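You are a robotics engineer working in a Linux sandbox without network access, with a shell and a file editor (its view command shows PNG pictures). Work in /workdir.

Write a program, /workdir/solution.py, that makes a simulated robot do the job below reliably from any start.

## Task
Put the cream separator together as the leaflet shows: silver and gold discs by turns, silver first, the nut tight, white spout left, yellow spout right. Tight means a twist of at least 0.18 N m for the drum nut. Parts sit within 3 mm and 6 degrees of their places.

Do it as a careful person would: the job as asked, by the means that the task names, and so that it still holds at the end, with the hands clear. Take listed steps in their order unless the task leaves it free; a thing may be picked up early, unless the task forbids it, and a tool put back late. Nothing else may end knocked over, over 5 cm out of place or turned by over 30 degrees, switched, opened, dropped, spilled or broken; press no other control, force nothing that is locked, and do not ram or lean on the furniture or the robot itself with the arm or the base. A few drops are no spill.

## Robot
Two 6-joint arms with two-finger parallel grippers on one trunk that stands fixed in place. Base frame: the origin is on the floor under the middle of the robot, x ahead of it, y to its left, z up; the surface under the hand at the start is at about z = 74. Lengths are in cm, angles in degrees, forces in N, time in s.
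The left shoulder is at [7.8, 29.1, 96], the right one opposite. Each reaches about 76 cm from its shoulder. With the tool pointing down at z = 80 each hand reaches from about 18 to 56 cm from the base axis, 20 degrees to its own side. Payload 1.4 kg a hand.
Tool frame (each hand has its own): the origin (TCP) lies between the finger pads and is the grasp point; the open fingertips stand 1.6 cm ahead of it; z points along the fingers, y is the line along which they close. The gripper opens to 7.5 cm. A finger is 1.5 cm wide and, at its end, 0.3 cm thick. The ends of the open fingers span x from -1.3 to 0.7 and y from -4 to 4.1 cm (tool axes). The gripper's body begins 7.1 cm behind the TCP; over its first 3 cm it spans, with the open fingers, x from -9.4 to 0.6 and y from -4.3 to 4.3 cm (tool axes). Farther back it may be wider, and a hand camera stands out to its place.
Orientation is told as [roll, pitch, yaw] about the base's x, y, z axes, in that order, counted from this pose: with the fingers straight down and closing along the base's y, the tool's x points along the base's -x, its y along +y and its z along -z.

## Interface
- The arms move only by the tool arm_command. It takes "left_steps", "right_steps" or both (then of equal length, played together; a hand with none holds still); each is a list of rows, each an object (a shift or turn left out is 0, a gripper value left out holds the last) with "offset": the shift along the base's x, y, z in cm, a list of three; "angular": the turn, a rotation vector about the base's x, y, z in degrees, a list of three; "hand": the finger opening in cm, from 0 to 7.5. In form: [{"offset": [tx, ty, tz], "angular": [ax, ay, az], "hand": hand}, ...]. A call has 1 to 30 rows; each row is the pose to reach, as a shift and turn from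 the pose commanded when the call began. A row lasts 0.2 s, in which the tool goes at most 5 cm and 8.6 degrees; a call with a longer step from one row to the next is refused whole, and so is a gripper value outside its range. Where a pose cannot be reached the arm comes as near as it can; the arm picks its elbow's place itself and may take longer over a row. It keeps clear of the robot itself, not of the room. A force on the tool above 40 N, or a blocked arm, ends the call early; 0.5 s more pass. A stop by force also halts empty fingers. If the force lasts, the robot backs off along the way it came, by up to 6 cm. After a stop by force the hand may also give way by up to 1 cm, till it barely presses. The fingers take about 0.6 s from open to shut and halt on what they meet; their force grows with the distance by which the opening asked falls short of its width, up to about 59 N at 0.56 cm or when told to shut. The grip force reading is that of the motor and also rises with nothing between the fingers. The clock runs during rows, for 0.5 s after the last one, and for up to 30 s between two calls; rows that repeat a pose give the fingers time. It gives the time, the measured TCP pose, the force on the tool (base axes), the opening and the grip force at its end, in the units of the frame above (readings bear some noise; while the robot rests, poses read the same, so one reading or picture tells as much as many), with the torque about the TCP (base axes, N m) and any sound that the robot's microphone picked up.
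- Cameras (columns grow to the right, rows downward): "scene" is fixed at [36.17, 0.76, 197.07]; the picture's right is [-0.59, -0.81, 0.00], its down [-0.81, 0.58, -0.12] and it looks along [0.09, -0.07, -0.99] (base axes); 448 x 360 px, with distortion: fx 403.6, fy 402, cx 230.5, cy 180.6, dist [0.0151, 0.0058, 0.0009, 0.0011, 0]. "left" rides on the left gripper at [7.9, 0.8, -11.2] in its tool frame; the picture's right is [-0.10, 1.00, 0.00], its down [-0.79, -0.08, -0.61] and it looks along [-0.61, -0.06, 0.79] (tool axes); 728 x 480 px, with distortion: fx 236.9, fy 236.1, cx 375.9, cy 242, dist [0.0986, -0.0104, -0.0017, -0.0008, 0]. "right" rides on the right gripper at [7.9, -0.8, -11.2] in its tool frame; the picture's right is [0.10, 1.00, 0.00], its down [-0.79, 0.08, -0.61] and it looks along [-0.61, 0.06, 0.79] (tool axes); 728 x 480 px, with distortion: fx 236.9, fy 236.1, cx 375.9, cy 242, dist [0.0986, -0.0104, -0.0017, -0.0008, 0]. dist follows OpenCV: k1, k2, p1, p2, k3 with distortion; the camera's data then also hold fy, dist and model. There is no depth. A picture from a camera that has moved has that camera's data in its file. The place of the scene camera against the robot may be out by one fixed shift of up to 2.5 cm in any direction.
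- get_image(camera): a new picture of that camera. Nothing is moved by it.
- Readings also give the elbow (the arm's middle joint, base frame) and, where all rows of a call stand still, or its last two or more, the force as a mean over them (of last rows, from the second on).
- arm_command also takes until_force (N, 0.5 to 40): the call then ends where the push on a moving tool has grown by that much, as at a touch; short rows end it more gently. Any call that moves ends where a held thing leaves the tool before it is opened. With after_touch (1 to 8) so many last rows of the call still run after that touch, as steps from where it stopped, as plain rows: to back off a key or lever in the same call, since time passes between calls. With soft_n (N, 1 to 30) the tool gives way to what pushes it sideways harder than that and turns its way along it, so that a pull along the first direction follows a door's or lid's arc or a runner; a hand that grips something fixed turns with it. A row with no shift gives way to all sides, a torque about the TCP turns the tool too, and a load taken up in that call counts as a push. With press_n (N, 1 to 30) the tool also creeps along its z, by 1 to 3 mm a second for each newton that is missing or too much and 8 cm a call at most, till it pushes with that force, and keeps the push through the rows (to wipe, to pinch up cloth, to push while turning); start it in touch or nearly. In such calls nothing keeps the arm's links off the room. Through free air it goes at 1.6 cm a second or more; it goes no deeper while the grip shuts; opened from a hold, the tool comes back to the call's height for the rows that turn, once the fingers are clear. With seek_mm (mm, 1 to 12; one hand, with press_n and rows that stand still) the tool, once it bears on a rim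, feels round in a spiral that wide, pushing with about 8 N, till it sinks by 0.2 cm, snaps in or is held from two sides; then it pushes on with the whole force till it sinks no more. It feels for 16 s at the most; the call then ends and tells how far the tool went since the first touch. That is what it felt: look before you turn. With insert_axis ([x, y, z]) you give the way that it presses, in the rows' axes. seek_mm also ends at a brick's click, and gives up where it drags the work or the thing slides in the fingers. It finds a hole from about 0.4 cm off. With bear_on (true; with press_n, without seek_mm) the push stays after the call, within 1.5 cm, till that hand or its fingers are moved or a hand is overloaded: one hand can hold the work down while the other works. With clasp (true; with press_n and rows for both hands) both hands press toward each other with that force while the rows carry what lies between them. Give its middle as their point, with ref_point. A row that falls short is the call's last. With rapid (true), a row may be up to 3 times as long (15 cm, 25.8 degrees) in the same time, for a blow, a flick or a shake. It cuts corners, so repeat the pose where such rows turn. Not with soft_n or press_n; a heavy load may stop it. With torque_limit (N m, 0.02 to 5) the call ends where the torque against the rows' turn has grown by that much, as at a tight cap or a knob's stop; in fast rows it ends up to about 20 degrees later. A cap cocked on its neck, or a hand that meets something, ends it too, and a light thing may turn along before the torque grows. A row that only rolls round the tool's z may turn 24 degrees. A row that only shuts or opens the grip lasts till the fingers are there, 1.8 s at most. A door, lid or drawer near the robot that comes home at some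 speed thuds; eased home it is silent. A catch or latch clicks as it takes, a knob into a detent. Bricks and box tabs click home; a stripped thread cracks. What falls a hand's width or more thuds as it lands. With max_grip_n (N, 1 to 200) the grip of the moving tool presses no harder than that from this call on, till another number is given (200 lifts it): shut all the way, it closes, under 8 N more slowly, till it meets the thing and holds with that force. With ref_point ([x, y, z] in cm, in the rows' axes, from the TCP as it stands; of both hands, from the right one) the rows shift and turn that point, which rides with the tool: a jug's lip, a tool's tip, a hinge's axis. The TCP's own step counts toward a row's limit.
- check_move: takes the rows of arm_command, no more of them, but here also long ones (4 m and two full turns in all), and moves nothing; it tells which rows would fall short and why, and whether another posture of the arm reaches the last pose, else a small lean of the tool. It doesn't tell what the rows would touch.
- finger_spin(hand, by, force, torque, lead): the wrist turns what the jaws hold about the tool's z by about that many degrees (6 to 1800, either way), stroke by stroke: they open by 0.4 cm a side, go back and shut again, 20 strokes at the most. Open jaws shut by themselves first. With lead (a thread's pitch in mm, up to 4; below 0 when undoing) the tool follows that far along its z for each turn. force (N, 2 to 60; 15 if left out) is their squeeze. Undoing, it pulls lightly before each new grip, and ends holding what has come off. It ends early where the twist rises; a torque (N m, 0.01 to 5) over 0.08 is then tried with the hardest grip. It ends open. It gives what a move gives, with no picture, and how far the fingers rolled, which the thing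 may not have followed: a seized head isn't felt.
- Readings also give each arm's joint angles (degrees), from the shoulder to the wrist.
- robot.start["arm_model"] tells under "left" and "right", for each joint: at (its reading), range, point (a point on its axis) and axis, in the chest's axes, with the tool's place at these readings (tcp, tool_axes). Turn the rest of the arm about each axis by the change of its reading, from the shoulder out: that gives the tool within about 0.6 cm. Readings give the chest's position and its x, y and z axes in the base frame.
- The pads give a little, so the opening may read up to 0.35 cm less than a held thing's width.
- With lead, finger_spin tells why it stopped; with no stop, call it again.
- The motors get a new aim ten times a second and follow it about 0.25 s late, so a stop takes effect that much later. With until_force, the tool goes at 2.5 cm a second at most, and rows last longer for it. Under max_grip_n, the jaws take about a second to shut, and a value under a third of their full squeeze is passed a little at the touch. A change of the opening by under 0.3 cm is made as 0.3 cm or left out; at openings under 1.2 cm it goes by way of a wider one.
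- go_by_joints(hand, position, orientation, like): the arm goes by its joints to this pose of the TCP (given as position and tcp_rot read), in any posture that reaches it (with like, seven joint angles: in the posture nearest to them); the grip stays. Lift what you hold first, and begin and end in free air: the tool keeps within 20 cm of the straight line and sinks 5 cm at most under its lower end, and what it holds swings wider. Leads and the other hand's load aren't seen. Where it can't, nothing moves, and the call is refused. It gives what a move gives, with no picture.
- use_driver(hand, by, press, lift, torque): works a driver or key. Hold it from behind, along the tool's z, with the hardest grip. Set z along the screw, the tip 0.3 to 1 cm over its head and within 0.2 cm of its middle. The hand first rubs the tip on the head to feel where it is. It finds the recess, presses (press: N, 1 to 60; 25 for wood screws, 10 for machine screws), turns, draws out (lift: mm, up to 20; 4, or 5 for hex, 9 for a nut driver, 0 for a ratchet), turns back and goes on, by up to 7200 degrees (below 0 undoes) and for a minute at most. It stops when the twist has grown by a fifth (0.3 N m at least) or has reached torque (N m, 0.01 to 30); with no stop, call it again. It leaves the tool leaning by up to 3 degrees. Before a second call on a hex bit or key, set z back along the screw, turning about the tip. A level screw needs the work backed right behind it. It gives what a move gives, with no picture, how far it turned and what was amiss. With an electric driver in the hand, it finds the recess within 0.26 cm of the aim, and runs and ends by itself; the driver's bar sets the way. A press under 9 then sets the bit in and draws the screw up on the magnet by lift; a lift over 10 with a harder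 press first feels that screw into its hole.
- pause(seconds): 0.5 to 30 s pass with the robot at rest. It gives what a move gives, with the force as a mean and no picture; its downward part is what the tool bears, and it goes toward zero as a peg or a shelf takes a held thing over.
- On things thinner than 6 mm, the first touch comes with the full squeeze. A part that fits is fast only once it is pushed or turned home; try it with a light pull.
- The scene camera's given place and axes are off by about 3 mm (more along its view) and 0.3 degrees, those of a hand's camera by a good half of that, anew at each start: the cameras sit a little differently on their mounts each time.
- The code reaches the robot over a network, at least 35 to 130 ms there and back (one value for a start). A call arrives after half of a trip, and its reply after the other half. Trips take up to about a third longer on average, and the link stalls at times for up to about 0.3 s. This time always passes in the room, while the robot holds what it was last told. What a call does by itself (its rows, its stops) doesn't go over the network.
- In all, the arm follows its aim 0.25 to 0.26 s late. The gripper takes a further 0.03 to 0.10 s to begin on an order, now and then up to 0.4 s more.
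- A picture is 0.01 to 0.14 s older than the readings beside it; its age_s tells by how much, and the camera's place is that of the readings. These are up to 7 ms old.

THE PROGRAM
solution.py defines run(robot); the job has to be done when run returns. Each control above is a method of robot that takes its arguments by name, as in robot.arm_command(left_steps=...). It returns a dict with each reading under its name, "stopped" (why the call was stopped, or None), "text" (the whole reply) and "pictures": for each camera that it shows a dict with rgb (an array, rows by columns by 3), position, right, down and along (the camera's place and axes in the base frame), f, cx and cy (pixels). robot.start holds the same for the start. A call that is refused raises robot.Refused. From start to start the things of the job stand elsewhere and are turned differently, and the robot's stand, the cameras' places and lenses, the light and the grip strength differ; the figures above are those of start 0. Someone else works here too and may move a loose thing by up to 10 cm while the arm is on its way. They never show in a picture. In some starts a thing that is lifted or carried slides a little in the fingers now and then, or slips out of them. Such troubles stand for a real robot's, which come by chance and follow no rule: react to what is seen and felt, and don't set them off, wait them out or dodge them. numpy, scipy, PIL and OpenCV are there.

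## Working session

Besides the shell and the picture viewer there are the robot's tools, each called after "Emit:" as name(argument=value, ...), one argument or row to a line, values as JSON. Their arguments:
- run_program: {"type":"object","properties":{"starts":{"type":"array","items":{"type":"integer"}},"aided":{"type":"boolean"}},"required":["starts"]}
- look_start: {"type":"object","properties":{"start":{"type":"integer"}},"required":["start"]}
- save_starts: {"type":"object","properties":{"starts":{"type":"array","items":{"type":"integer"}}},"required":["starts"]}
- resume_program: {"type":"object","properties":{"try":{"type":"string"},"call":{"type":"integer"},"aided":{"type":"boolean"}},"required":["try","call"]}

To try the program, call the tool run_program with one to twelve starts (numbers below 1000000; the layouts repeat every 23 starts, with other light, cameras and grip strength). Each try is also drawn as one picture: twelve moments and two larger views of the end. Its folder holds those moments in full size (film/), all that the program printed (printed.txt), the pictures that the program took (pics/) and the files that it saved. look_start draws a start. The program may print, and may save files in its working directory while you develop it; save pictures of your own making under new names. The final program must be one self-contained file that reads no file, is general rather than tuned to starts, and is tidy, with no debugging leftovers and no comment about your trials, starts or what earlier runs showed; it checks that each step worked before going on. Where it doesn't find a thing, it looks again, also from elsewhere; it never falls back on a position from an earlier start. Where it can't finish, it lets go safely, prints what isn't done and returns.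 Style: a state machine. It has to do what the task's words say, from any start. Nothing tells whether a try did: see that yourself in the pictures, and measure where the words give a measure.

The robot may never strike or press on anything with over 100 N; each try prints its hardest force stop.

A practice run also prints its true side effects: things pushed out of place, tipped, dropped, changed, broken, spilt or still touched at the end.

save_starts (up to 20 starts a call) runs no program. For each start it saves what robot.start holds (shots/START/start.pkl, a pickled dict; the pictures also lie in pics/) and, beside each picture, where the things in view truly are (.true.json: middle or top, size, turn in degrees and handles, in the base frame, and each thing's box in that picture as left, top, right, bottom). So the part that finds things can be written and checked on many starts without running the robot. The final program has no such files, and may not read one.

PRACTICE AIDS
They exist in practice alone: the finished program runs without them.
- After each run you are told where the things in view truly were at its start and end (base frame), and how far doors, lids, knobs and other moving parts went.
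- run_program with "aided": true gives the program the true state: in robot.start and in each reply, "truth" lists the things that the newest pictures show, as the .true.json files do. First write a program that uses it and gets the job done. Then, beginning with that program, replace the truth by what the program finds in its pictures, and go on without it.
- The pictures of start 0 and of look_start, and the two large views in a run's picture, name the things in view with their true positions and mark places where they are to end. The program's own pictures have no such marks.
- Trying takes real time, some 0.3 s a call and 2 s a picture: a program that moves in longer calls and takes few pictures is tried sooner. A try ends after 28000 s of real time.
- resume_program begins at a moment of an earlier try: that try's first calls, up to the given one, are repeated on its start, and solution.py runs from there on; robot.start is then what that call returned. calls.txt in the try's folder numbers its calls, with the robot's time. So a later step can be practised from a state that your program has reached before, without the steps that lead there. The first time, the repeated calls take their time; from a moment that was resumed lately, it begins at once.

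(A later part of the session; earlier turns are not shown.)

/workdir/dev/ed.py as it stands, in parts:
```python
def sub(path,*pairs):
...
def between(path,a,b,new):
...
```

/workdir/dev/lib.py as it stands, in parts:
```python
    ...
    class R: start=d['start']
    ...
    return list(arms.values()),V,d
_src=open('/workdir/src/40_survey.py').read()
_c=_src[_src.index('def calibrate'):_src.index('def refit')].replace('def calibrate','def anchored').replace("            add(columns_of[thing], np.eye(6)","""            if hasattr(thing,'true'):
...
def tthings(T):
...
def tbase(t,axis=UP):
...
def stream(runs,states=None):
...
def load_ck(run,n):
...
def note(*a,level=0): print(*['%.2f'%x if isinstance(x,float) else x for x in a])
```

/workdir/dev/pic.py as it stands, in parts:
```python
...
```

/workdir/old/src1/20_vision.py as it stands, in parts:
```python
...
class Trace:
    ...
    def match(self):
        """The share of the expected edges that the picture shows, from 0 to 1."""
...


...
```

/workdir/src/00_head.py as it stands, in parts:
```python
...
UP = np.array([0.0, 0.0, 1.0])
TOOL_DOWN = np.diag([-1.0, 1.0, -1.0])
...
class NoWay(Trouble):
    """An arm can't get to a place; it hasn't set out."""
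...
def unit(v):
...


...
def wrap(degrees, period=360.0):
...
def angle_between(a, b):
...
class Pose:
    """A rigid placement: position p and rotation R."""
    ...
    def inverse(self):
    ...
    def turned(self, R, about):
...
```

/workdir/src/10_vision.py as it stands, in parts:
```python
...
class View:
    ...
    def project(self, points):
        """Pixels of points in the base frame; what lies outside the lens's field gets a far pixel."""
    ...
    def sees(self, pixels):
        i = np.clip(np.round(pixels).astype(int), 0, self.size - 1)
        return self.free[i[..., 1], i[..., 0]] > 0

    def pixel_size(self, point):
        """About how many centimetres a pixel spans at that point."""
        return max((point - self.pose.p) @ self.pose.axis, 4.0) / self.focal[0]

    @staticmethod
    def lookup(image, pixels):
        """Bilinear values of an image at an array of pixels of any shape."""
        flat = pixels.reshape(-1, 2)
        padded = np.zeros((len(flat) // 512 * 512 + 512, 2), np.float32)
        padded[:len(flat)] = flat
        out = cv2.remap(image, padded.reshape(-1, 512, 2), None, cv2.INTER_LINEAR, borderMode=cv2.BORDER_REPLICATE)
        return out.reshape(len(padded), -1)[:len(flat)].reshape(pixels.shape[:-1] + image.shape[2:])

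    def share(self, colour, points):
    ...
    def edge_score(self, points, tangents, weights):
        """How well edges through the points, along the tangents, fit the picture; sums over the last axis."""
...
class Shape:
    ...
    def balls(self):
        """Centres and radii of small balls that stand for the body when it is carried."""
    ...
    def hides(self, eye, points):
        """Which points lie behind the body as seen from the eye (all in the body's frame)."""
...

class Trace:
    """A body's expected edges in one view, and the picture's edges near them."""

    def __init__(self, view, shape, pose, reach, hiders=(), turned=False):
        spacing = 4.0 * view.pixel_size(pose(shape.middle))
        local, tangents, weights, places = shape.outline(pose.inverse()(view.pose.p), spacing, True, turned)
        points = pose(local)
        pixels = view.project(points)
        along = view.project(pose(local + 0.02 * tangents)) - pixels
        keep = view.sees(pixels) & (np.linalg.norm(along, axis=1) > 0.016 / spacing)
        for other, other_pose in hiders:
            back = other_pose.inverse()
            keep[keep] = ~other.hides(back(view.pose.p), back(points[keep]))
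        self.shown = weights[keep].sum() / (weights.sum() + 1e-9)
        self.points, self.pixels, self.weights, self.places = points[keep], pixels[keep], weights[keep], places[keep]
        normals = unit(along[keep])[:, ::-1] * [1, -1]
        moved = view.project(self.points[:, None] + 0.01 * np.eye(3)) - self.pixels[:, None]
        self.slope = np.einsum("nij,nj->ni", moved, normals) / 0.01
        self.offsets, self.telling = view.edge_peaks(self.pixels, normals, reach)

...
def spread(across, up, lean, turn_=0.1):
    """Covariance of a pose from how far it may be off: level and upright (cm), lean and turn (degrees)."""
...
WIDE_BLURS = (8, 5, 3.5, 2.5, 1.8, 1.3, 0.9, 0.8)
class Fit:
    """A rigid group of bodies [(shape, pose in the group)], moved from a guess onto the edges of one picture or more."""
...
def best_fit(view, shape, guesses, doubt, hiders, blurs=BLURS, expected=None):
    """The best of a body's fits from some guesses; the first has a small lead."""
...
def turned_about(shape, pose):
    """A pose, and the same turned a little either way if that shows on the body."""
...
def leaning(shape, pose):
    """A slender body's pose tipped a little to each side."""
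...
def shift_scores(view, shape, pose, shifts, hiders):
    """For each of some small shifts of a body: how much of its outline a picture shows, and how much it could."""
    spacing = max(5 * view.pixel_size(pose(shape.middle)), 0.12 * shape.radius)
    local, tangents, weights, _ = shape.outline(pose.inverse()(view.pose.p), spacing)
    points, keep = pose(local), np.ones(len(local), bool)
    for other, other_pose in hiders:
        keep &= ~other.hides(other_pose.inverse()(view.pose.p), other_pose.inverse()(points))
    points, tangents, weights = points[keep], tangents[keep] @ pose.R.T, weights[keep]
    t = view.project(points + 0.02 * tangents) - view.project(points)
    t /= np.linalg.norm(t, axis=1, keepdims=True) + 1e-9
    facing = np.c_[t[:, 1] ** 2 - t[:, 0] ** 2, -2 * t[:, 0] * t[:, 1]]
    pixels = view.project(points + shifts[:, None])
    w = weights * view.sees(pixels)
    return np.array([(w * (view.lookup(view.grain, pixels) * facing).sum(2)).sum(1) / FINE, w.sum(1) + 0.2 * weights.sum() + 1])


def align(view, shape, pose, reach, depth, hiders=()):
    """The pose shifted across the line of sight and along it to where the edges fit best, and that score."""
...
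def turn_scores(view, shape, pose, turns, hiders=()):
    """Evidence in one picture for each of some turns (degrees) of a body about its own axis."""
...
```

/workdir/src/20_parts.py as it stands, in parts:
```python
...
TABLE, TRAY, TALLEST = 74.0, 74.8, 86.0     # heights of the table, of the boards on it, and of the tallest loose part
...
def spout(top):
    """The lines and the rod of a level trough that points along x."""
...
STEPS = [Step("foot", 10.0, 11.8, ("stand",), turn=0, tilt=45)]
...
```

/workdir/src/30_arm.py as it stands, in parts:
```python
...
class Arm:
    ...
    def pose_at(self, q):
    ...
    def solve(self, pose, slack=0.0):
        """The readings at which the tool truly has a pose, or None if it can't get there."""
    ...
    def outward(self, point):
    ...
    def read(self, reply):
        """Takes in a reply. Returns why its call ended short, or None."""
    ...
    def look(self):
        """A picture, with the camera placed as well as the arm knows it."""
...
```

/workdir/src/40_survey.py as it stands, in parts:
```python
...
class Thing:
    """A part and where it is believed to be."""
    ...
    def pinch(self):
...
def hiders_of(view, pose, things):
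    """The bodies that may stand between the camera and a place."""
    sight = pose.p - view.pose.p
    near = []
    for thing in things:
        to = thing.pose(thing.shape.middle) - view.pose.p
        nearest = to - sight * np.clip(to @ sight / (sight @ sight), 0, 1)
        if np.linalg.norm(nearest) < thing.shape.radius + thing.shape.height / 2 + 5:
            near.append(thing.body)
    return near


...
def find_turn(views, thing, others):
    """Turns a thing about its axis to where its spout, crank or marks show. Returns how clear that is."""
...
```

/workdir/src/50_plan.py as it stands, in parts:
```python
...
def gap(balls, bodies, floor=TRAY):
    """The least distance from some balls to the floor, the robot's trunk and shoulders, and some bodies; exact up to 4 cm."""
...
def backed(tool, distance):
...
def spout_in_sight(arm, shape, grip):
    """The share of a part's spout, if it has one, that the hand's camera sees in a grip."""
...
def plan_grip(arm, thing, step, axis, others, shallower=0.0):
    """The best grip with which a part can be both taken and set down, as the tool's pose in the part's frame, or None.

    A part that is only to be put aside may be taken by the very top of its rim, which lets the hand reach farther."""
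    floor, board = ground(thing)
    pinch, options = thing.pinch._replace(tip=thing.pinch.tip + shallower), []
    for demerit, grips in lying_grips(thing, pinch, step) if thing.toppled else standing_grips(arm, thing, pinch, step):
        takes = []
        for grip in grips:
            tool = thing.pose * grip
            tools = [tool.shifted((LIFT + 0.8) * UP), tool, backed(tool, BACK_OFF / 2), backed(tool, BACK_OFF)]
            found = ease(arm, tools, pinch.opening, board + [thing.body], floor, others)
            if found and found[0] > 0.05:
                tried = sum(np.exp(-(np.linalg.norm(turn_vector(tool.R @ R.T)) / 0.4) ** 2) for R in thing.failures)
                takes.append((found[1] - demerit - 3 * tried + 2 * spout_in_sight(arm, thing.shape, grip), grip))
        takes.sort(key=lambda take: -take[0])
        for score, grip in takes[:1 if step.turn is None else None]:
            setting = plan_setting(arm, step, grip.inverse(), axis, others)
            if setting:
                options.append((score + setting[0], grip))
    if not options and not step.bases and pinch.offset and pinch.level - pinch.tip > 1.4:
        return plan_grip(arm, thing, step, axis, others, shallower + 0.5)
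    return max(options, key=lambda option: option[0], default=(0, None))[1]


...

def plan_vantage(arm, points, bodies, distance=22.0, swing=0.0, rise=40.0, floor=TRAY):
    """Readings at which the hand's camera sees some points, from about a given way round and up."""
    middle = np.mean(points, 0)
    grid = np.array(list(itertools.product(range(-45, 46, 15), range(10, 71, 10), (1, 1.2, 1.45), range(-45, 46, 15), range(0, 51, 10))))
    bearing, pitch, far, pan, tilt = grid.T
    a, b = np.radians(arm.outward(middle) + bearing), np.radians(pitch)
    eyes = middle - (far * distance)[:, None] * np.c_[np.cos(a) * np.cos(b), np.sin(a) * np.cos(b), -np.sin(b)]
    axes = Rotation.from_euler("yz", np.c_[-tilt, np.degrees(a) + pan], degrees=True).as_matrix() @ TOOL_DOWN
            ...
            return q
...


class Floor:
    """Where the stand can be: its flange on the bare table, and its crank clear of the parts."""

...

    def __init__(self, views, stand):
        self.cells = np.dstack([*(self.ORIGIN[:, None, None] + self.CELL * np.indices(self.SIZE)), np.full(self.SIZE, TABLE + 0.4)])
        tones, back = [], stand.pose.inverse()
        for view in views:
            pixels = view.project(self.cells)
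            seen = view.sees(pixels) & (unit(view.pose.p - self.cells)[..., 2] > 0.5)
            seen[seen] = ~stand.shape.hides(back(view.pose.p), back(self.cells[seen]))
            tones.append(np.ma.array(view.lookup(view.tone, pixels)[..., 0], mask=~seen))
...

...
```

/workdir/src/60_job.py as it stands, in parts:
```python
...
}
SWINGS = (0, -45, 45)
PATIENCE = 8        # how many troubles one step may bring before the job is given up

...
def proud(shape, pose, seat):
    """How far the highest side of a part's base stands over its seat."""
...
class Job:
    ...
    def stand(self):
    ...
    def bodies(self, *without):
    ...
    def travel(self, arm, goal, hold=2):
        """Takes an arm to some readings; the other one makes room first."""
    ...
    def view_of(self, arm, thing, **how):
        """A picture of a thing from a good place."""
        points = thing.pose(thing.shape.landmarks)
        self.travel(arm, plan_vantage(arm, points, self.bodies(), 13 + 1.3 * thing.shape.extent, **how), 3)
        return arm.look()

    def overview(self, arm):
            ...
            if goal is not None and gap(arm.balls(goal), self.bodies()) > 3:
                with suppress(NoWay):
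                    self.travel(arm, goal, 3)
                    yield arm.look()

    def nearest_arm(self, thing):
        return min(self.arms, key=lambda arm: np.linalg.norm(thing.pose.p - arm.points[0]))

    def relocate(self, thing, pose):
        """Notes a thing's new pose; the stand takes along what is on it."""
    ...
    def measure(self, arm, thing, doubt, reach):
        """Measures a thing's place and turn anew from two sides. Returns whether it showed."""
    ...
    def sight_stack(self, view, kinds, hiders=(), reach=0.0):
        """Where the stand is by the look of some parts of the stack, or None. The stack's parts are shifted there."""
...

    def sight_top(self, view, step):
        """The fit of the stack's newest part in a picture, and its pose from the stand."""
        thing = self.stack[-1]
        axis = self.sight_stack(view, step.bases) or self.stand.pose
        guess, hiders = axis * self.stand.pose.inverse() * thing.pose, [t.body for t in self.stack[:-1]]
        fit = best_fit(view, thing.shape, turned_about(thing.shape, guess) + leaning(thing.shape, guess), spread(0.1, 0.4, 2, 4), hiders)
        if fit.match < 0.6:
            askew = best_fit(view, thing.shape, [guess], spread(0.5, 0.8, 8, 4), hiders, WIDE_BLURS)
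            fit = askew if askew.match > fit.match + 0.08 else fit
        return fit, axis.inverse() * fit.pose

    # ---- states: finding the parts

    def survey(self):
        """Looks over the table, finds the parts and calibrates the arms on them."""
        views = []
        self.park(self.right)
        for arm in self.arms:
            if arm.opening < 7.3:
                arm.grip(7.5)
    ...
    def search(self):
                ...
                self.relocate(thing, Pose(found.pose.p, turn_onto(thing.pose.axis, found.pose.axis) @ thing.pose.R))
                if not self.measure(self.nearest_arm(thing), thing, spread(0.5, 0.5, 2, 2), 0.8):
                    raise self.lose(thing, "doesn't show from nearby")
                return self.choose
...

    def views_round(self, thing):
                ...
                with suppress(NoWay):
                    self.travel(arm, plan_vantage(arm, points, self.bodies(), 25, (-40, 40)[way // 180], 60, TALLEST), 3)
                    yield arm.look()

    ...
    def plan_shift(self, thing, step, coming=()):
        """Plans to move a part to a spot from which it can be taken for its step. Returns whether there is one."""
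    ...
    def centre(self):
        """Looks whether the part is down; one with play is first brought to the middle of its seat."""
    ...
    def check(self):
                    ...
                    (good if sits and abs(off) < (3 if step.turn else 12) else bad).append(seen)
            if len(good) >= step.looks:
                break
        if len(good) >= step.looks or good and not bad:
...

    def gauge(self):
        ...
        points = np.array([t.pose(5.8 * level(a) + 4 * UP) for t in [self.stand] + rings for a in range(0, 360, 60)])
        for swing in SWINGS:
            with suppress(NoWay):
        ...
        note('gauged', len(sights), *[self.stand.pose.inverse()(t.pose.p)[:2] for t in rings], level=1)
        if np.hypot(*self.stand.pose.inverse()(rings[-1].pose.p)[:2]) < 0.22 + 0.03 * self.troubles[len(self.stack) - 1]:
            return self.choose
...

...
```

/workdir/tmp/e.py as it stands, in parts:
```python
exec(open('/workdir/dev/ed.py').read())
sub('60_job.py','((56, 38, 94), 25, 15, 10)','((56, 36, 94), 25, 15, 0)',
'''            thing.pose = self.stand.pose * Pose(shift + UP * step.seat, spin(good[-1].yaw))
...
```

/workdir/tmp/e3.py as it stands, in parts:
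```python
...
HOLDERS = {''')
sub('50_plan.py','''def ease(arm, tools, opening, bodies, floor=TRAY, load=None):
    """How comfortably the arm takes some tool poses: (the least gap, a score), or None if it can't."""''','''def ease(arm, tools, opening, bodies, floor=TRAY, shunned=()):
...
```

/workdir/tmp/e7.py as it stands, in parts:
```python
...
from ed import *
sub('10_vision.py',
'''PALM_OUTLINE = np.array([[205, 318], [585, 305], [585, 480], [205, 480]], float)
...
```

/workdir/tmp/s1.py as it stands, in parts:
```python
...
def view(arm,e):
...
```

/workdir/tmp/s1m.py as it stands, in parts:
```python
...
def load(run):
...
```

```bash
cd /workdir; cat runs/054_start137/printed.txt | tail -30 | cut -c1-150; echo; for f in runs/04[1-9]*/printed.txt runs/05*/printed.txt; do n=$(grep -c -E "left the tool|doesn't show in the hand" $f); if [ $n -gt 0 ]; then echo "== $f"; grep -A2 -E "left the tool|doesn't show in the hand" $f | cut -c1-110 | sed 's/was stopped on its way: stopped in row//; s/; the commanded.*//' | grep -v "^--" | head -8; fi; done; ls -d runs/04[1-9]* runs/05* | wc -l
```

```text
stand at [37.19 -9.62 74.43] 1.08 goal [37. -9.] strokes 5
tight 18 strokes, free 0.05, twist 0.38, h 18.20
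pick: the float isn't where it was
refound float [ 49.46 -11.7   74.01] [0.02 0.01 1.  ] from [52.25 -6.93 73.81]
search: the float doesn't show from nearby
search: the float wasn't found
search: the float wasn't found
refound float [ 49.59 -11.83  74.16] [0.01 0.01 1.  ] from [ 49.46 -11.7   74.01]
search: the float doesn't show from nearby
search: the float wasn't found
search: the float wasn't found
refound float [ 49.58 -11.81  74.03] [0.01 0.01 1.  ] from [ 49.59 -11.83  74.16]
search: the float doesn't show from nearby
Not done: float, bowl, plug
calls 1203 pics 336 cpu 321 MB 295

== runs/042_start26/printed.txt
carry: the left arm  4 (left hand): the held thing left the tool; the co
refound foot [39.95 15.8  74.77] [0. 0. 1.] from [41.61 13.94 83.53]
carry: the left arm  7 (left hand): the held thing left the tool; the co
try_again: the hood doesn't show in the hand
refound hood [50.64  2.18 73.93] [0. 0. 1.] from [49.53  2.63 89.51]
choose: the nut can't be gripped where it was seen
== runs/042_start29/printed.txt
pick: the neck doesn't show in the hand
try_again: the neck doesn't show in the hand
try_again: the neck doesn't show in the hand
pick: the neck isn't where it was
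refound neck [26.05 20.42 74.78] [-0.18 -0.02  0.98] from [36.42 11.24 74.82]
== runs/042_start36/printed.txt
line_up: the bowl doesn't show in the hand
line_up: the bowl doesn't show in the hand
try_again: the bowl doesn't show in the hand
carry: the right arm  6 (right hand): the held thing left the tool; the 
refound bowl [ 71.96 -52.93  74.45] [ 0.12 -0.01  0.99] from [ 67.69 -48.1   84.2 ]
choose: the bowl can't be gripped where it was seen
== runs/042_start38/printed.txt
centre: the float doesn't show in the hand
centre: the float doesn't show in the hand
centre: the float doesn't show in the hand
centre: the float doesn't show in the hand
centre: the float doesn't show in the hand
centre: the float doesn't show in the hand
centre: the float doesn't show in the hand
The cream separator is put together.
== runs/043_start49/printed.txt
carry: the left arm  6 (left hand): the held thing left the tool; the co
refound hood [52.69  7.59 74.59] [-0.01 -0.21  0.98] from [50.32  3.59 85.68]
pick: the left arm was stopped: stopped in row 1 (left hand): the held thing left the tool
refound nut [33.64 35.44 74.82] [-0.4   0.01  0.92] from [34.22 35.33 77.89]
tight 18 strokes, free 0.04, twist 0.40, h 18.20
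carry: the right arm  4 (right hand): the held thing left the tool; the 
refound bowl [ 57.24 -49.87  74.69] [-0. -0.  1.] from [ 57.46 -45.35  83.27]
The cream separator is put together.
== runs/047_start17/printed.txt
carry: the left arm  9 (left hand): the held thing left the tool; the co
refound foot [42.12  1.52 74.04] [0.   0.01 1.  ] from [38.71  3.78 87.98]
tight 17 strokes, free 0.04, twist 0.40, h 18.20
== runs/048_start18/printed.txt
carry: the left arm  20 (left hand): the held thing left the tool; the c
refound gold [52.29 10.18 75.19] [0.13 0.13 0.98] from [50.09  6.93 95.5 ]
pick: the fingers didn't get round the gold
carry: the left arm  8 (left hand): the held thing left the tool; the co
search: the hood wasn't found
search: the hood wasn't found
== runs/048_start19/printed.txt
carry: the right arm  8 (right hand): the held thing left the tool; the 
refound float [ 39.06 -21.78  74.77] [-0.01  0.01  1.  ] from [ 40.14 -26.13  86.53]
The cream separator is put together.
== runs/048_start22/printed.txt
carry: the left arm  9 (left hand): the held thing left the tool; the co
refound neck [43.5  15.74 74.99] [-0. -0.  1.] from [43.89 12.49 86.95]
carry: the left arm  6 (left hand): the held thing left the tool; the co
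refound hood [53.74  9.71 74.7 ] [ 0. -0.  1.] from [50.81  5.83 85.1 ]
tight 17 strokes, free 0.04, twist 0.40, h 18.20
== runs/050_start19/printed.txt
line_up: the plug doesn't show in the hand
refound plug [ 42.37 -28.18  75.23] [0.31 0.95 0.08] from [ 34.12  -4.26 102.72]
carry: the right arm  27 (right hand): the held thing left the tool; the
search: the plug wasn't found
search: the plug wasn't found
== runs/051_start100/printed.txt
carry: the right arm  5 (right hand): the held thing left the tool; the 
refound float [ 39.76 -28.67  74.95] [-0.   -0.01  1.  ] from [ 40.66 -28.48  86.5 ]
carry: the right arm  4 (right hand): the held thing left the tool; the 
refound bowl [ 41.59 -51.62  74.98] [0.01 0.   1.  ] from [ 44.92 -47.89  83.01]
The cream separator is put together.
== runs/051_start103/printed.txt
lower: the left arm was stopped: stopped in row 1 (left hand): the held thing left the tool
refound nut [39.73 28.23 74.85] [0.02 0.01 1.  ] from [39.96 28.63 76.06]
tight 18 strokes, free 0.05, twist 0.44, h 18.20
== runs/052_start104/printed.txt
pick: the bowl doesn't show in the hand
The cream separator is put together.
calls 937 pics 194 cpu 206
== runs/052_start106/printed.txt
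carry: the left arm  6 (left hand): the held thing left the tool; the co
refound foot [30.93 13.87 75.01] [ 0.   -0.2   0.98] from [32.77 10.9  85.39]
tight 18 strokes, free 0.05, twist 0.40, h 18.20
carry: the right arm  10 (right hand): the held thing left the tool; the
refound plug [ 40.   -22.72  75.4 ] [-0.96 -0.26  0.09] from [ 41.22 -20.89  97.23]
The cream separator is put together.
== runs/052_start114/printed.txt
carry: the left arm  17 (left hand): the held thing left the tool; the c
refound gold [55.31 20.11 74.75] [ 0.03 -0.01  1.  ] from [54.61 17.21 92.79]
pick: the gold isn't where it was
== runs/053_start120/printed.txt
carry: the left arm  7 (left hand): the held thing left the tool; the co
refound hood [49.21  2.28 74.03] [0.01 0.   1.  ] from [48.05  0.67 87.6 ]
tight 17 strokes, free 0.04, twist 0.38, h 18.20
pick: the right arm was stopped: stopped in row 4 (right hand): the held thing left the tool
refound plug [ 38.76 -35.09  74.86] [ 0.01 -0.    1.  ] from [ 39.2  -35.19  77.78]
The cream separator is put together.
== runs/053_start123/printed.txt
carry: the left arm  5 (left hand): the held thing left the tool; the co
refound foot [35.66  7.88 75.05] [ 0.02 -0.21  0.98] from [36.87  7.8  84.21]
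search: the silver wasn't found
== runs/053_start124/printed.txt
carry: the left arm  6 (left hand): the held thing left the tool; the co
refound silver [49.48 41.75 76.1 ] [0. 0. 1.] from [52.53 37.32 86.96]
tight 18 strokes, free 0.04, twist 0.43, h 18.20
== runs/053_start125/printed.txt
pick: the left arm was stopped: stopped in row 6 (left hand): the held thing left the tool
refound neck [32.3  31.58 75.  ] [ 0. -0.  1.] from [32.01 31.76 77.62]
tight 18 strokes, free 0.04, twist 0.45, h 18.20
carry: the right arm  9 (right hand): the held thing left the tool; the 
refound chamber [ 68.56 -22.8   74.22] [0.11 0.01 0.99] from [ 62.62 -19.86  90.48]
The cream separator is put together.
== runs/054_start127/printed.txt
carry: the left arm  20 (left hand): the held thing left the tool; the c
refound silver [48.06  2.44 74.11] [0.02 0.01 1.  ] from [46.22 -0.52 96.58]
tight 18 strokes, free 0.04, twist 0.40, h 18.20
== runs/054_start131/printed.txt
carry: the left arm  7 (left hand): the held thing left the tool; the co
refound hood [49.24 11.96 74.88] [0.01 0.   1.  ] from [47.58  6.92 86.58]
pick: the left arm was stopped: stopped in row 6 (left hand): the held thing left the tool
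refound nut [35.39 41.07 74.92] [0.04 0.03 1.  ] from [35.47 41.02 78.18]
tight 18 strokes, free 0.05, twist 0.39, h 18.20
== runs/054_start132/printed.txt
carry: the right arm  10 (right hand): the held thing left the tool; the
refound plug [ 34.46 -30.46  75.06] [-1.    0.01  0.03] from [ 39.47 -30.96  94.85]
The cream separator is put together.
== runs/054_start133/printed.txt
carry: the left arm  9 (left hand): the held thing left the tool; the co
refound hood [55.74 -5.01 76.09] [0.02 0.   1.  ] from [48.31  6.37 88.28]
MISSED hood 0
82
```

```bash
cd /workdir; export OMP_NUM_THREADS=1 OPENBLAS_NUM_THREADS=1; python3 tmp/t2.py 054_start137 float | cut -c1-200; grep -v -E "^\S+   " runs/054_start137/log.txt | sed -n '/pick float/,$p' | cut -c1-160 | head -24; head -1 runs/054_start137/log.txt | tr ')' '\n' | grep float
```

```text
0 3 survey  [] []
26 59 move_stand  [([39.9, -25.2, 74.9], 0, 1)] []
148 726 pick held [] []
150 745 check_aside  [([52.1, -6.9, 74.1], 40, 0)] []
182 862 search  [] []
186 870 search  [([49.5, -11.7, 74.0], 40, 1)] []
187 874 search  [] []
258 1028 search  [([49.6, -11.8, 74.2], 40, 1)] []
259 1032 search  [] []
335 1200 search  [([49.6, -11.8, 74.0], 40, 1)] []
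715 pick float right [ 39.92 -25.18  74.93] tilt 20.00 ASIDE
726 STATE carry 14 pic 149
728 STATE line_up 14 pic 149
730 STATE lower 14 pic 150
740 STATE let_go 14 pic 150
743 STATE check_aside 14 pic 150
747 STATE choose 14 pic 152
747 STATE pick 14 pic 152
747 pick white right [ 38.44 -53.14  75.03] tilt 25.00 
758 STATE carry 14 pic 155
761 STATE line_up 14 pic 155
765 STATE lower 14 pic 157
778 STATE centre 14 pic 158
779 lowered white [ 0.06 -0.06  0.21] proud 0.23 lean 0.2 [ 0.2  0.  -0.1]
779 STATE let_go 14 pic 159
782 STATE check 15 pic 159
783 placed white [ 0.04 -0.04 -0.04] lean 0.4 off 0.4 m 0.61 w 414
785 placed white [ 0.12 -0.05 -0.25] lean 1.2 off 0.0 m 0.61 w 284
785 STATE choose 15 pic 161
785 STATE pick 15 pic 161
785 pick yellow right [ 50.45 -28.6   74.85] tilt 15.00 
796 STATE carry 15 pic 164
798 STATE line_up 15 pic 164
801 STATE lower 15 pic 165
, ('float', [39.9, -25.2, 74.9], 1
```

```bash
cd /workdir; grep -v -E "^\S+   " runs/054_start137/log.txt | sed -n '/pick float/,$p' | grep -A12 "pick float" | tail -13| cut -c1-160; python3 dev/pic.py 054_start137 181,183,186,187 1 2 0,0,728,330
```

```text
853 pick float right [52.25 -6.93 73.81] tilt 25.00 
857 STATE recover 17 pic 182
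860 STATE choose 17 pic 182
860 STATE search 17 pic 182
868 refound float [ 49.46 -11.7   74.01] [0.02 0.01 1.  ] from [52.25 -6.93 73.81]
870 STATE recover 17 pic 187
872 STATE choose 17 pic 187
872 STATE search 17 pic 187
927 STATE recover 17 pic 213
929 STATE choose 17 pic 213
929 STATE search 17 pic 213
969 STATE recover 17 pic 232
971 STATE choose 17 pic 232
```

View /workdir/tmp/a.png

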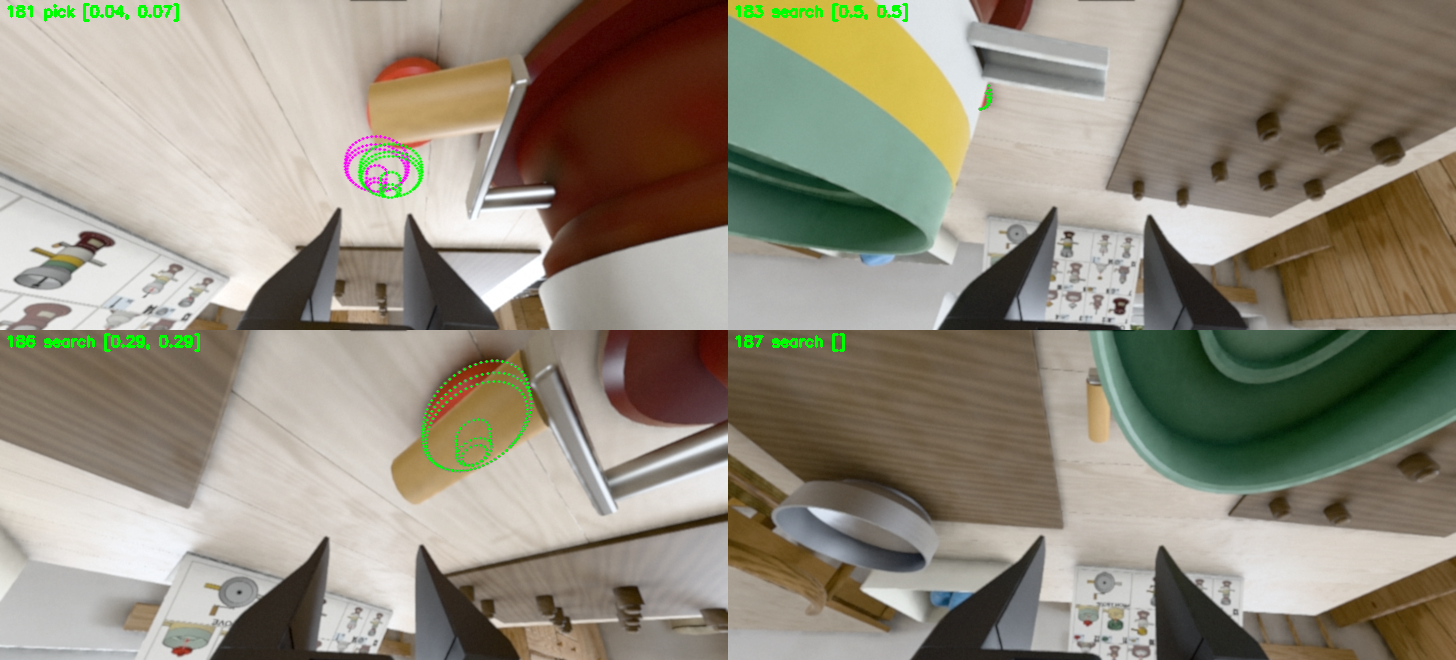

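```bash
cd /workdir; export OMP_NUM_THREADS=1 OPENBLAS_NUM_THREADS=1; cat > tmp/t5.py <<'E'
import sys,re
exec(open('/workdir/dev/lib.py').read())
A=[]
for r in sorted(glob.glob('/workdir/runs/054*')):
    d=pickle.load(open(r+'/data.pkl','rb'))
    for l in open(r+'/log.txt'):
        m=re.match(r'(\d+)\s+gauge (\w+) \[(.*)\] \[(.*)\]',l)
        if not m: continue
        n=int(m[1]);G={}
        for p in d['pics']:
            if p['call']<=n:
                for t in tthings(p['truth']): k,P=tbase(t);G[k]=P
        a,b=np.array(m[3].split(),float),np.array(m[4].split(),float)
        tr=(G[m[2]].p-G['stand'].p)[:2] if m[2] in G else np.array([np.nan]*2)
        A.append((r[-3:],m[2],a,b,tr))
        if m[2] in('chamber','bowl'): print(r[-3:],n,m[2],a,b,tr)
for k in('white','yellow','chamber'):
    e1=np.array([a-t for _,kk,a,b,t in A if kk==k]);e2=np.array([b-t for _,kk,a,b,t in A if kk==k]);t=np.array([t for _,kk,a,b,t in A if kk==k])
    print(k,'true',t.mean(0),t.std(0),'stored-true',e1.mean(0),e1.std(0),'gauge-true',e2.mean(0),e2.std(0))
E
python3 tmp/t5.py; ls runs/054_start128 | grep -v ck_
```

```text
127 866 chamber [ 0.03 -0.  ] [ 0. -0.] [0.1  0.05]
127 967 chamber [ 0.03 -0.  ] [0.07 0.05] [0.1  0.05]
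127 967 bowl [0.11 0.07] [0.14 0.08] [nan nan]
128 755 chamber [-0.04  0.04] [-0.03 -0.01] [0.  0.1]
128 850 chamber [-0.04  0.04] [0.07 0.08] [0.2 0.1]
128 850 bowl [ 0.03 -0.02] [0.15 0.14] [nan nan]
129 812 chamber [-0.02 -0.01] [-0.1  -0.11] [-0.1  -0.15]
129 872 chamber [-0.02 -0.01] [-0.06 -0.06] [-0.1  -0.15]
129 872 bowl [ 0.04 -0.06] [ 0.06 -0.05] [nan nan]
130 812 chamber [-0.04 -0.02] [-0.11  0.02] [-0.2   0.05]
130 904 chamber [-0.04 -0.02] [-0.12  0.05] [-0.2   0.15]
130 904 bowl [0.07 0.08] [-0.06  0.13] [nan nan]
131 895 chamber [0.03 0.02] [ 0.04 -0.11] [ 0.1  -0.04]
131 965 chamber [0.03 0.02] [ 0.14 -0.02] [ 0.2  -0.04]
131 965 bowl [0.11 0.06] [0.12 0.02] [nan nan]
132 845 chamber [ 0.02 -0.03] [-0.07 -0.04] [-0.1   0.05]
132 909 chamber [ 0.02 -0.03] [-0.03  0.  ] [-0.    0.05]
132 909 bowl [ 0.06 -0.03] [0.1  0.09] [nan nan]
134 804 chamber [0.05 0.04] [-0.09  0.02] [-0.1  0.1]
134 897 chamber [0.05 0.04] [-0.04  0.04] [-0.1  0.1]
134 897 bowl [-0.01  0.06] [-0.04  0.12] [-0.1  0.1]
135 758 chamber [-0.03 -0.03] [-0.17 -0.14] [-0.2 -0.1]
135 820 chamber [-0.03 -0.03] [-0.1  -0.07] [-0.2 -0.1]
135 820 bowl [ 0.03 -0.01] [-0.04 -0.05] [nan nan]
136 809 chamber [ 0.03 -0.08] [ 0.07 -0.11] [-0.  -0.1]
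136 878 chamber [ 0.03 -0.08] [ 0.06 -0.01] [0.1 0.1]
136 878 bowl [-0.01 -0.1 ] [ 0.03 -0.03] [nan nan]
137 853 chamber [-0.03 -0.03] [-0.08 -0.06] [-0.1  0. ]
138 798 chamber [ 0.01 -0.04] [ 0.04 -0.1 ] [ 0.1  -0.05]
138 863 chamber [ 0.01 -0.04] [ 0.03 -0.06] [ 0.1  -0.05]
138 863 bowl [0.02 0.  ] [0.07 0.03] [nan nan]
white true [0.02 0.01] [0.07 0.07] stored-true [0.   0.01] [0.05 0.04] gauge-true [-0.   -0.03] [0.04 0.03]
yellow true [0.   0.01] [0.13 0.07] stored-true [ 0.06 -0.  ] [0.11 0.08] gauge-true [ 0.01 -0.02] [0.06 0.03]
chamber true [-0.02  0.01] [0.13 0.09] stored-true [ 0.02 -0.02] [0.12 0.08] gauge-true [-0.   -0.04] [0.06 0.05]
calls.txt
data.pkl
film
film.png
log.txt
pics
printed.txt
rgb.bin
solution.py
```

```bash
cd /workdir; export OMP_NUM_THREADS=1 OPENBLAS_NUM_THREADS=1; grep -h -E "lowered float|placed float" runs/054*/log.txt | cut -c1-100; grep -n -A32 "pick float" runs/054_start128/log.txt | grep -E "held|stack|lined|low|felt" | cut -c1-130; python3 - <<'E'
import pickle,collections
d=pickle.load(open('/workdir/runs/054_start128/data.pkl','rb'))
c=collections.Counter()
for p in d['pics']:
    T=p['truth'];T=T['things'] if isinstance(T,dict) else T
    for t in T or []: c[t['name']]+=1
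print(c)
E
```

```text
894 lowered float [-0.08  0.15  0.18] proud 0.23 lean 1.2 [2.  0.6 0.3]
896 lowered float [ 0.12 -0.02  0.1 ] proud 0.15 lean 1.0 [0.4 0.9 2. ]
900 placed float [ 0.03 -0.04  0.16] lean 0.5 off 0.0 m 0.73 w 100
779 lowered float [ 0.05 -0.02  0.17] proud 0.18 lean 0.3 [ 0.1 -0.7  0. ]
783 placed float [ 0.01 -0.04  0.16] lean 0.8 off 0.0 m 0.65 w 61
836 lowered float [0.02 0.01 0.11] proud 0.12 lean 0.2 [-0.3 -0.3  0.5]
840 placed float [-0.03  0.03  0.05] lean 0.4 off 0.0 m 0.80 w 74
836 lowered float [-0.01  0.07  0.23] proud 0.24 lean 0.2 [0.2 0.4 0.5]
840 placed float [-0.03  0.02 -0.02] lean 0.4 off 0.0 m 0.70 w 22
920 lowered float [0.03 0.02 0.23] proud 0.24 lean 0.4 [0.3 1.  0.5]
924 placed float [ 0.02 -0.08  0.01] lean 0.4 off 0.0 m 0.80 w 75
870 lowered float [-0.05 -0.05  0.1 ] proud 0.14 lean 0.8 [0.9 0.5 1.6]
874 placed float [-0.03  0.03  0.25] lean 0.3 off 0.0 m 0.73 w 103
828 lowered float [0.08 0.   0.2 ] proud 0.23 lean 0.5 [ 0.5 -0.7  0.6]
832 placed float [ 0.04 -0.03  0.31] lean 0.4 off 0.0 m 0.73 w 95
784 lowered float [-0.02 -0.01  0.08] proud 0.10 lean 0.6 [1.3 0.8 1. ]
788 placed float [-0.    0.03  0.15] lean 0.4 off 0.0 m 0.80 w 99
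833 lowered float [ 0.05 -0.06  0.05] proud 0.06 lean 0.2 [-0.5  0.6  0.8]
837 placed float [ 0.09 -0.1   0.06] lean 0.5 off 0.0 m 0.76 w 32
821 lowered float [0.02 0.06 0.13] proud 0.14 lean 0.1 [-0.3 -1.4  0.8]
825 placed float [ 0.03 -0.04  0.04] lean 0.4 off 0.0 m 0.73 w 20
664-766   held m 0.57 w 94 shown 0.82
668-769   held m 0.59 w 94 shown 0.82
670-769   stack [-0.14  0.18 -0.01] lean 0.3 m 0.58 w 471 [0.04 0.04 0.01]
671-769   lined [ 0.11 -0.1  -0.  ] lean 0.51
672-770 STATE lower 17 pic 162
673-771   low 23.45 [-0.01  0.05 23.42] [-0.1  0.   1.2]
674-772   low 22.30 [ 0.04 -0.03 22.29] [0.2 0.2 1.3]
675-773   held m 0.72 w 95 shown 0.82
677-773   stack [-0.13  0.    0.02] lean 0.5 m 0.62 w 419 [0.04 0.04 0.01]
678-773   lined [-0.08  0.    0.  ] lean 0.23
679-775   low 21.95 [-0.09 -0.02 21.98] [-0.6  0.4  0.2]
680-776   low 21.61 [ 0.03  0.08 21.66] [-0.1  0.6  0. ]
681-777   low 21.26 [-0.    0.03 21.35] [0.7 0.5 0. ]
682-778   low 20.92 [-0.02  0.05 20.93] [ 0.1 -0.7  0. ]
683-778   felt 0.13
686-779   stack [-0.31  0.05 -0.01] lean 0.6 m 0.59 w 408 [0.03 0.03 0.01]
687-779 lowered float [ 0.05 -0.02  0.17] proud 0.18 lean 0.3 [ 0.1 -0.7  0. ]
690-783   stack [-0.23  0.01  0.05] lean 0.6 m 0.61 w 416 [0.05 0.05 0.02]
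Counter({'silver cone disc': 935, 'gold cone disc': 748, 'cream separator stand': 187, 'drum foot': 187, 'blue neck disc': 187, 'drum hood': 187, 'white milk spout': 187, 'yellow cream spout': 187, 'float chamber': 187})
```

```bash
cd /workdir; export OMP_NUM_THREADS=1 OPENBLAS_NUM_THREADS=1; mkdir -p old/src15a; cp src/*.py old/src15a/; cat dev/ed.py; cat > tmp/e1.py <<'E'
exec(open('/workdir/dev/ed.py').read())
sub('10_vision.py','''    @staticmethod
    def stroke(a, b, weight''','''    def rods_hide(self, eye, points):
        """The same for its rods."""
        behind, d = np.zeros(len(points), bool), unit(eye - points)
        for a, b, r, _ in self.rods:
            to = np.linspace(a, b, 10)[:, None] - points
            along = (to * d).sum(2)
            behind |= ((along > r) & (along < (eye - points) @ d.T @ np.ones(len(points)) * 0 + np.linalg.norm(eye - points, axis=1)) & ((to * to).sum(2) - along ** 2 < r * r)).any(0)
        return behind

    @staticmethod
    def stroke(a, b, weight'''.replace("(eye - points) @ d.T @ np.ones(len(points)) * 0 + ",""))
sub('10_vision.py','''class Trace:
''','''def hidden(eye, points, hiders):
    """Which points some bodies hide from an eye."""
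    out = np.zeros(len(points), bool)
    for shape, pose in hiders:
        back = pose.inverse()
        sight = back(eye), back(points[~out])
        out[~out] = shape.hides(*sight) | shape.rods_hide(*sight)
    return out


class Trace:
''')
sub('10_vision.py','''        for other, other_pose in hiders:
            back = other_pose.inverse()
            keep[keep] = ~other.hides(back(view.pose.p), back(points[keep]))
''','''        keep[keep] = ~hidden(view.pose.p, points[keep], hiders)
''')
sub('10_vision.py','''    points, keep = pose(local), np.ones(len(local), bool)
    for other, other_pose in hiders:
        keep &= ~other.hides(other_pose.inverse()(view.pose.p), other_pose.inverse()(points))
    points, tangents, weights = points[keep], tangents[keep] @ pose.R.T, weights[keep]
''','''    keep = ~hidden(view.pose.p, pose(local), hiders)
    points, tangents, weights = pose(local[keep]), tangents[keep] @ pose.R.T, weights[keep]
''')
sub('10_vision.py','''        for other, other_pose in hiders:
            weights = weights * ~other.hides(other_pose.inverse()(view.pose.p), other_pose.inverse()(points))
        total, weight = view.edge_score(points, tangents @ turned.R.T, weights)
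''','''        total, weight = view.edge_score(points, tangents @ turned.R.T, weights * ~hidden(view.pose.p, points, hiders))
''')
sub('40_survey.py',"< thing.shape.radius + thing.shape.height / 2 + 5:","< thing.shape.extent + 6:")
sub('50_plan.py','''        tones, back = [], stand.pose.inverse()
''','''        tones = []
''')
sub('50_plan.py',"~stand.shape.hides(back(view.pose.p), back(self.cells[seen]))","~hidden(view.pose.p, self.cells[seen], [stand.body])")
E
python3 tmp/e1.py; grep -n -A9 "def rods_hide" src/10_vision.py
cat > tmp/t6.py <<'E'
import sys
exec(open('/workdir/dev/lib.py').read())
for v in stream(['052','053','054'],['check']):
    T=[Thing(k,Pose(p,R)) for k,p,R in v.p['things']];n=v.p['n']
    stack=T[-n:];t=stack[-1]
    if t.kind not in('white','yellow'): continue
    G={}
    for x in tthings(v.p['truth']): k,P=tbase(x);G[k]=P
    hid=[s.body for s in stack[:-1]]
    g=align(v,t.shape,t.pose,.8,.5,hid)[0]
    fit=Fit(v,[(t.shape,Pose())],g,spread(.3,.4,2,.1),hid)
    turns=np.arange(0,360,3.);sc=turn_scores(v,t.shape,fit.pose,turns,hid);best=turns[sc.argmax()]
    tr=wrap(G[t.kind].yaw-fit.pose.yaw) if t.kind in G else np.nan
    print(v.name,t.kind,'true %.0f best %.0f top %.0f next %.0f at %.0f'%(tr,wrap(best),sc.max(),sc[abs(wrap(turns-best))>15].max(),wrap(turns[np.where(abs(wrap(turns-best))>15,sc,-99).argmax()])),'  <<<' if abs(wrap(best-tr))>5 else '',flush=True)
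E
python3 tmp/t6.py > tmp/t6.out 2>&1; wc -l tmp/t6.out; grep -c "<<<" tmp/t6.out; grep "<<<" tmp/t6.out; grep 054131 tmp/t6.out;  grep -v "<<<" tmp/t6.out | awk '{print $2,$8-$10,$8}' | sort -k2 -n | head -30 | tr '\n' ';'
```

```text
def sub(path,*pairs):
    path='/workdir/src/'+path;s=open(path).read()
    for a,b in zip(pairs[::2],pairs[1::2]):
        assert s.count(a)==1,(s.count(a),a)
        s=s.replace(a,b)
    open(path,'w').write(s)
def between(path,a,b,new):
    path='/workdir/src/'+path;s=open(path).read();i=s.index(a);j=s.index(b,i+1) if b else len(s)
    open(path,'w').write(s[:i]+new+s[j:])
189:    def rods_hide(self, eye, points):
190-        """The same for its rods."""
191-        behind, d = np.zeros(len(points), bool), unit(eye - points)
192-        for a, b, r, _ in self.rods:
193-            to = np.linspace(a, b, 10)[:, None] - points
194-            along = (to * d).sum(2)
195-            behind |= ((along > r) & (along < np.linalg.norm(eye - points, axis=1)) & ((to * to).sum(2) - along ** 2 < r * r)).any(0)
196-        return behind
197-
198-    @staticmethod
137 tmp/t6.out
3
053116:162 white true 0 best -159 top 3 next 0 at 3   <<<
053126:154 white true -1 best -66 top 7 next 3 at -9   <<<
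054128:138 white true 0 best -153 top 2 next 1 at 0   <<<
054131:173 white true 92 best 93 top 28 next 0 at -6 
054131:174 white true 92 best 93 top 23 next 1 at 75 
054131:181 yellow true 1 best 0 top 56 next 5 at -78 
054131:182 yellow true 1 best 0 top 75 next 4 at -18 
white 3 4;white 5 11;white 5 4;white 8 10;white 11 11;yellow 12 17;white 13 13;yellow 15 17;white 18 18;white 20 20;white 22 23;white 26 28;white 28 28;yellow 31 48;yellow 31 49;white 36 36;white 36 41;white 39 44;white 40 42;white 40 47;white 41 40;white 41 54;white 41 55;white 41 55;white 43 44;white 43 45;white 44 48;white 44 49;white 44 50;white 44 54;
```

```bash
cd /workdir; export OMP_NUM_THREADS=1 OPENBLAS_NUM_THREADS=1; cat > tmp/e2.py <<'E'
exec(open('/workdir/dev/ed.py').read())
between('60_job.py','    def sight_top(self, view, step):','    # ---- states: finding the parts','''    def sight_top(self, view, step):
        """The pose of the stack's newest part from the stand, or None if a picture doesn't show it, or not its spout."""
        thing, doubt = self.stack[-1], spread(0.1, 0.4, 2, 4)
        axis = self.sight_stack(view, step.bases) or self.stand.pose
        guess, hiders = axis * self.stand.pose.inverse() * thing.pose, [t.body for t in self.stack[:-1]]
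        fit = best_fit(view, thing.shape, turned_about(thing.shape, guess) + leaning(thing.shape, guess), doubt, hiders)
        if fit.match < 0.6:
            askew = best_fit(view, thing.shape, [guess], spread(0.5, 0.8, 8, 4), hiders, WIDE_BLURS)
            fit = askew if askew.match > fit.match + 0.08 else fit
        if thing.shape.rods:
            swung = Thing(thing.kind, fit.pose)
            if find_turn([(view, fit.pose)], swung, self.stack[:-1]) < 10:
                return None
            if abs(wrap(swung.pose.yaw - fit.pose.yaw)) > 4:
                fit = best_fit(view, thing.shape, [swung.pose], doubt, hiders)
        note('  top m %.2f w %.0f' % (fit.match, fit.weight), level=1)
        return axis.inverse() * fit.pose if fit.match > 0.45 else None

''')
between('60_job.py','''            with suppress(NoWay):
                fit, seen = self.sight_top(''','''            if len(good) >= step.looks:
                break''','''            with suppress(NoWay):
                if seen := self.sight_top(arm.look() if swing is None else self.view_of(arm, thing, swing=swing), step):
                    off = 0 if step.turn is None else wrap(seen.yaw - step.turn, thing.shape.period)
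                    note('placed', thing.kind, seen.p - UP * step.seat, 'lean %.1f off %.1f' % (angle_between(UP, seen.axis), off), level=1)
                    upright = np.hypot(*seen.axis[:2]) * max(thing.shape.height, 5) < 0.42
                    sits = upright and proud(thing.shape, seen, step.seat) < 0.4 and np.hypot(*seen.p[:2]) < 0.45
                    (good if sits and abs(off) < (3 if step.turn else 12) else bad).append(seen)
''')
sub('60_job.py','''        points = thing.pose(thing.shape.landmarks)
        self.travel(arm, plan_vantage(arm, points, self.bodies(), 13 + 1.3 * thing.shape.extent, **how), 3)
''','''        points, hiders = thing.pose(thing.shape.landmarks), self.bodies(thing) if thing in self.loose else ()
        self.travel(arm, plan_vantage(arm, points, self.bodies(), 13 + 1.3 * thing.shape.extent, hiders=hiders, **how), 3)
''')
sub('60_job.py','''    def nearest_arm(self, thing):
        return min(self.arms, key=lambda arm: np.linalg.norm(thing.pose.p - arm.points[0]))
''','''    def nearest_arm(self, thing):
        return min(self.arms, key=lambda arm: np.linalg.norm(thing.pose.p - arm.points[0]))
''')
sub('60_job.py','''                if not self.measure(self.nearest_arm(thing), thing, spread(0.5, 0.5, 2, 2), 0.8):
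''','''                arms = sorted(self.arms, key=lambda arm: arm is not self.nearest_arm(thing))
                if not any(self.measure(arm, thing, spread(0.5, 0.5, 2, 2), 0.8) for arm in arms):
''')
sub('60_job.py',"(-40, 40)[way // 180], 60, TALLEST), 3)","(-40, 40)[way // 180], 60, TALLEST, self.bodies()), 3)")
sub('60_job.py',"SWINGS = (0, -45, 45)\n","","for swing in SWINGS:","for swing in (0, -45, 45):","< 0.22 + 0.03 *","< 0.24 + 0.03 *")
between('50_plan.py','def plan_vantage','class Floor','''def plan_vantage(arm, points, bodies, distance=22.0, swing=0.0, rise=40.0, floor=TRAY, hiders=()):
    """Readings at which the hand's camera sees some points past some hiders, from about a given way round and up."""
    middle, holds = np.mean(points, 0), list(itertools.product(range(-45, 46, 15), range(0, 51, 10)))
    places = itertools.product(range(-45, 46, 15), range(10, 71, 10), (1, 1.2, 1.45))
    bearing, pitch, far, pan, tilt = np.array([place + hold for place in places for hold in holds]).T
    a, b = np.radians(arm.outward(middle) + bearing), np.radians(pitch)
    eyes = middle - (far * distance)[:, None] * np.c_[np.cos(a) * np.cos(b), np.sin(a) * np.cos(b), -np.sin(b)]
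    axes = Rotation.from_euler("yz", np.c_[-tilt, np.degrees(a) + pan], degrees=True).as_matrix() @ TOOL_DOWN
    pixels = arm.lens.project((points - eyes[:, None]) @ axes @ arm.mount.R)
    seen = arm.lens.sees(pixels) & ~np.repeat([hidden(eye, points, hiders) for eye in eyes[::len(holds)]], len(holds), 0)
    score = 8 * seen.mean(1) - (abs(bearing - swing) + abs(pitch - rise) + 0.4 * abs(pan)) / 30 - 2 * far
    score -= np.linalg.norm(pixels.clip(0, arm.lens.size).mean(1) - [arm.lens.centre[0], 130], axis=1) / 400
    for i in np.argsort(-score)[:2500]:
        q = arm.solve(Pose(eyes[i] - axes[i] @ arm.mount.p, axes[i]))
        if q is not None and gap(arm.balls(q), bodies, floor) > 3:
            return q
    raise NoWay(f"the {arm.hand} hand finds no place to look from")


''')
sub('50_plan.py','''    pinch, options = thing.pinch._replace(tip=thing.pinch.tip + shallower), []
''','''    pinch, options = thing.pinch._replace(tip=thing.pinch.tip + shallower), []
    marks = thing.pose(thing.shape.landmarks)
    tall = [(shape, pose) for shape, pose in others if shape.height > 4 and np.linalg.norm(pose.p - thing.pose.p) < shape.extent + 15]
''','''                takes.append((found[1] - demerit - 3 * tried + 2 * spout_in_sight(arm, thing.shape, grip), grip))
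''','''                unseen = max(hidden((tools[2] * arm.mount).p, marks, tall).mean() - 0.3, 0)
                takes.append((found[1] - demerit - 3 * tried - 6 * unseen + 2 * spout_in_sight(arm, thing.shape, grip), grip))
''')
E
python3 tmp/e2.py; cat > tmp/t7.py <<'E'
exec(open('/workdir/dev/lib.py').read())
job=load_ck('054_start137',872);t=job.lost.pop();job.loose.append(t);print(t.pose.p)
step=STEPS[len(job.stack)-1]
for arm in job.arms:
    for sw in(-35,35):
        t0=time.time();pts=t.pose(t.shape.landmarks)
        try: q=plan_vantage(arm,pts,job.bodies(),13+1.3*t.shape.extent,sw,35,hiders=job.bodies(t))
        except NoWay as e: print(e);continue
        c=arm.pose_at(q)*arm.mount;print(arm.hand,sw,c.p,hidden(c.p,pts,job.bodies(t)).mean(),time.time()-t0)
    t0=time.time();g=plan_grip(arm,t,step,job.stand.pose,job.bodies(t))
    if g: tool=t.pose*g;print('grip',tool.axis,hidden((backed(tool,3)*arm.mount).p,pts,job.bodies(t)).mean(),time.time()-t0)
    else: print('no grip',time.time()-t0)
print(job.plan_shift(t,step), job.plan and job.plan[0].hand, job.axis.p)
E
python3 tmp/t7.py
```

```text
[ 49.46 -11.7   74.01]
left -35 [49.2   2.86 83.25] 0.0 0.5804390907287598
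left 35 [45.44  2.28 83.25] 0.0 1.1637153625488281
no grip 0.4812338352203369
right -35 [ 36.75 -28.52  87.03] 0.07142857142857142 2.300719738006592
right 35 [ 36.75 -28.52  87.03] 0.07142857142857142 1.6819751262664795
no grip 1.4843358993530273
False None [35.87 25.77 75.02]
```

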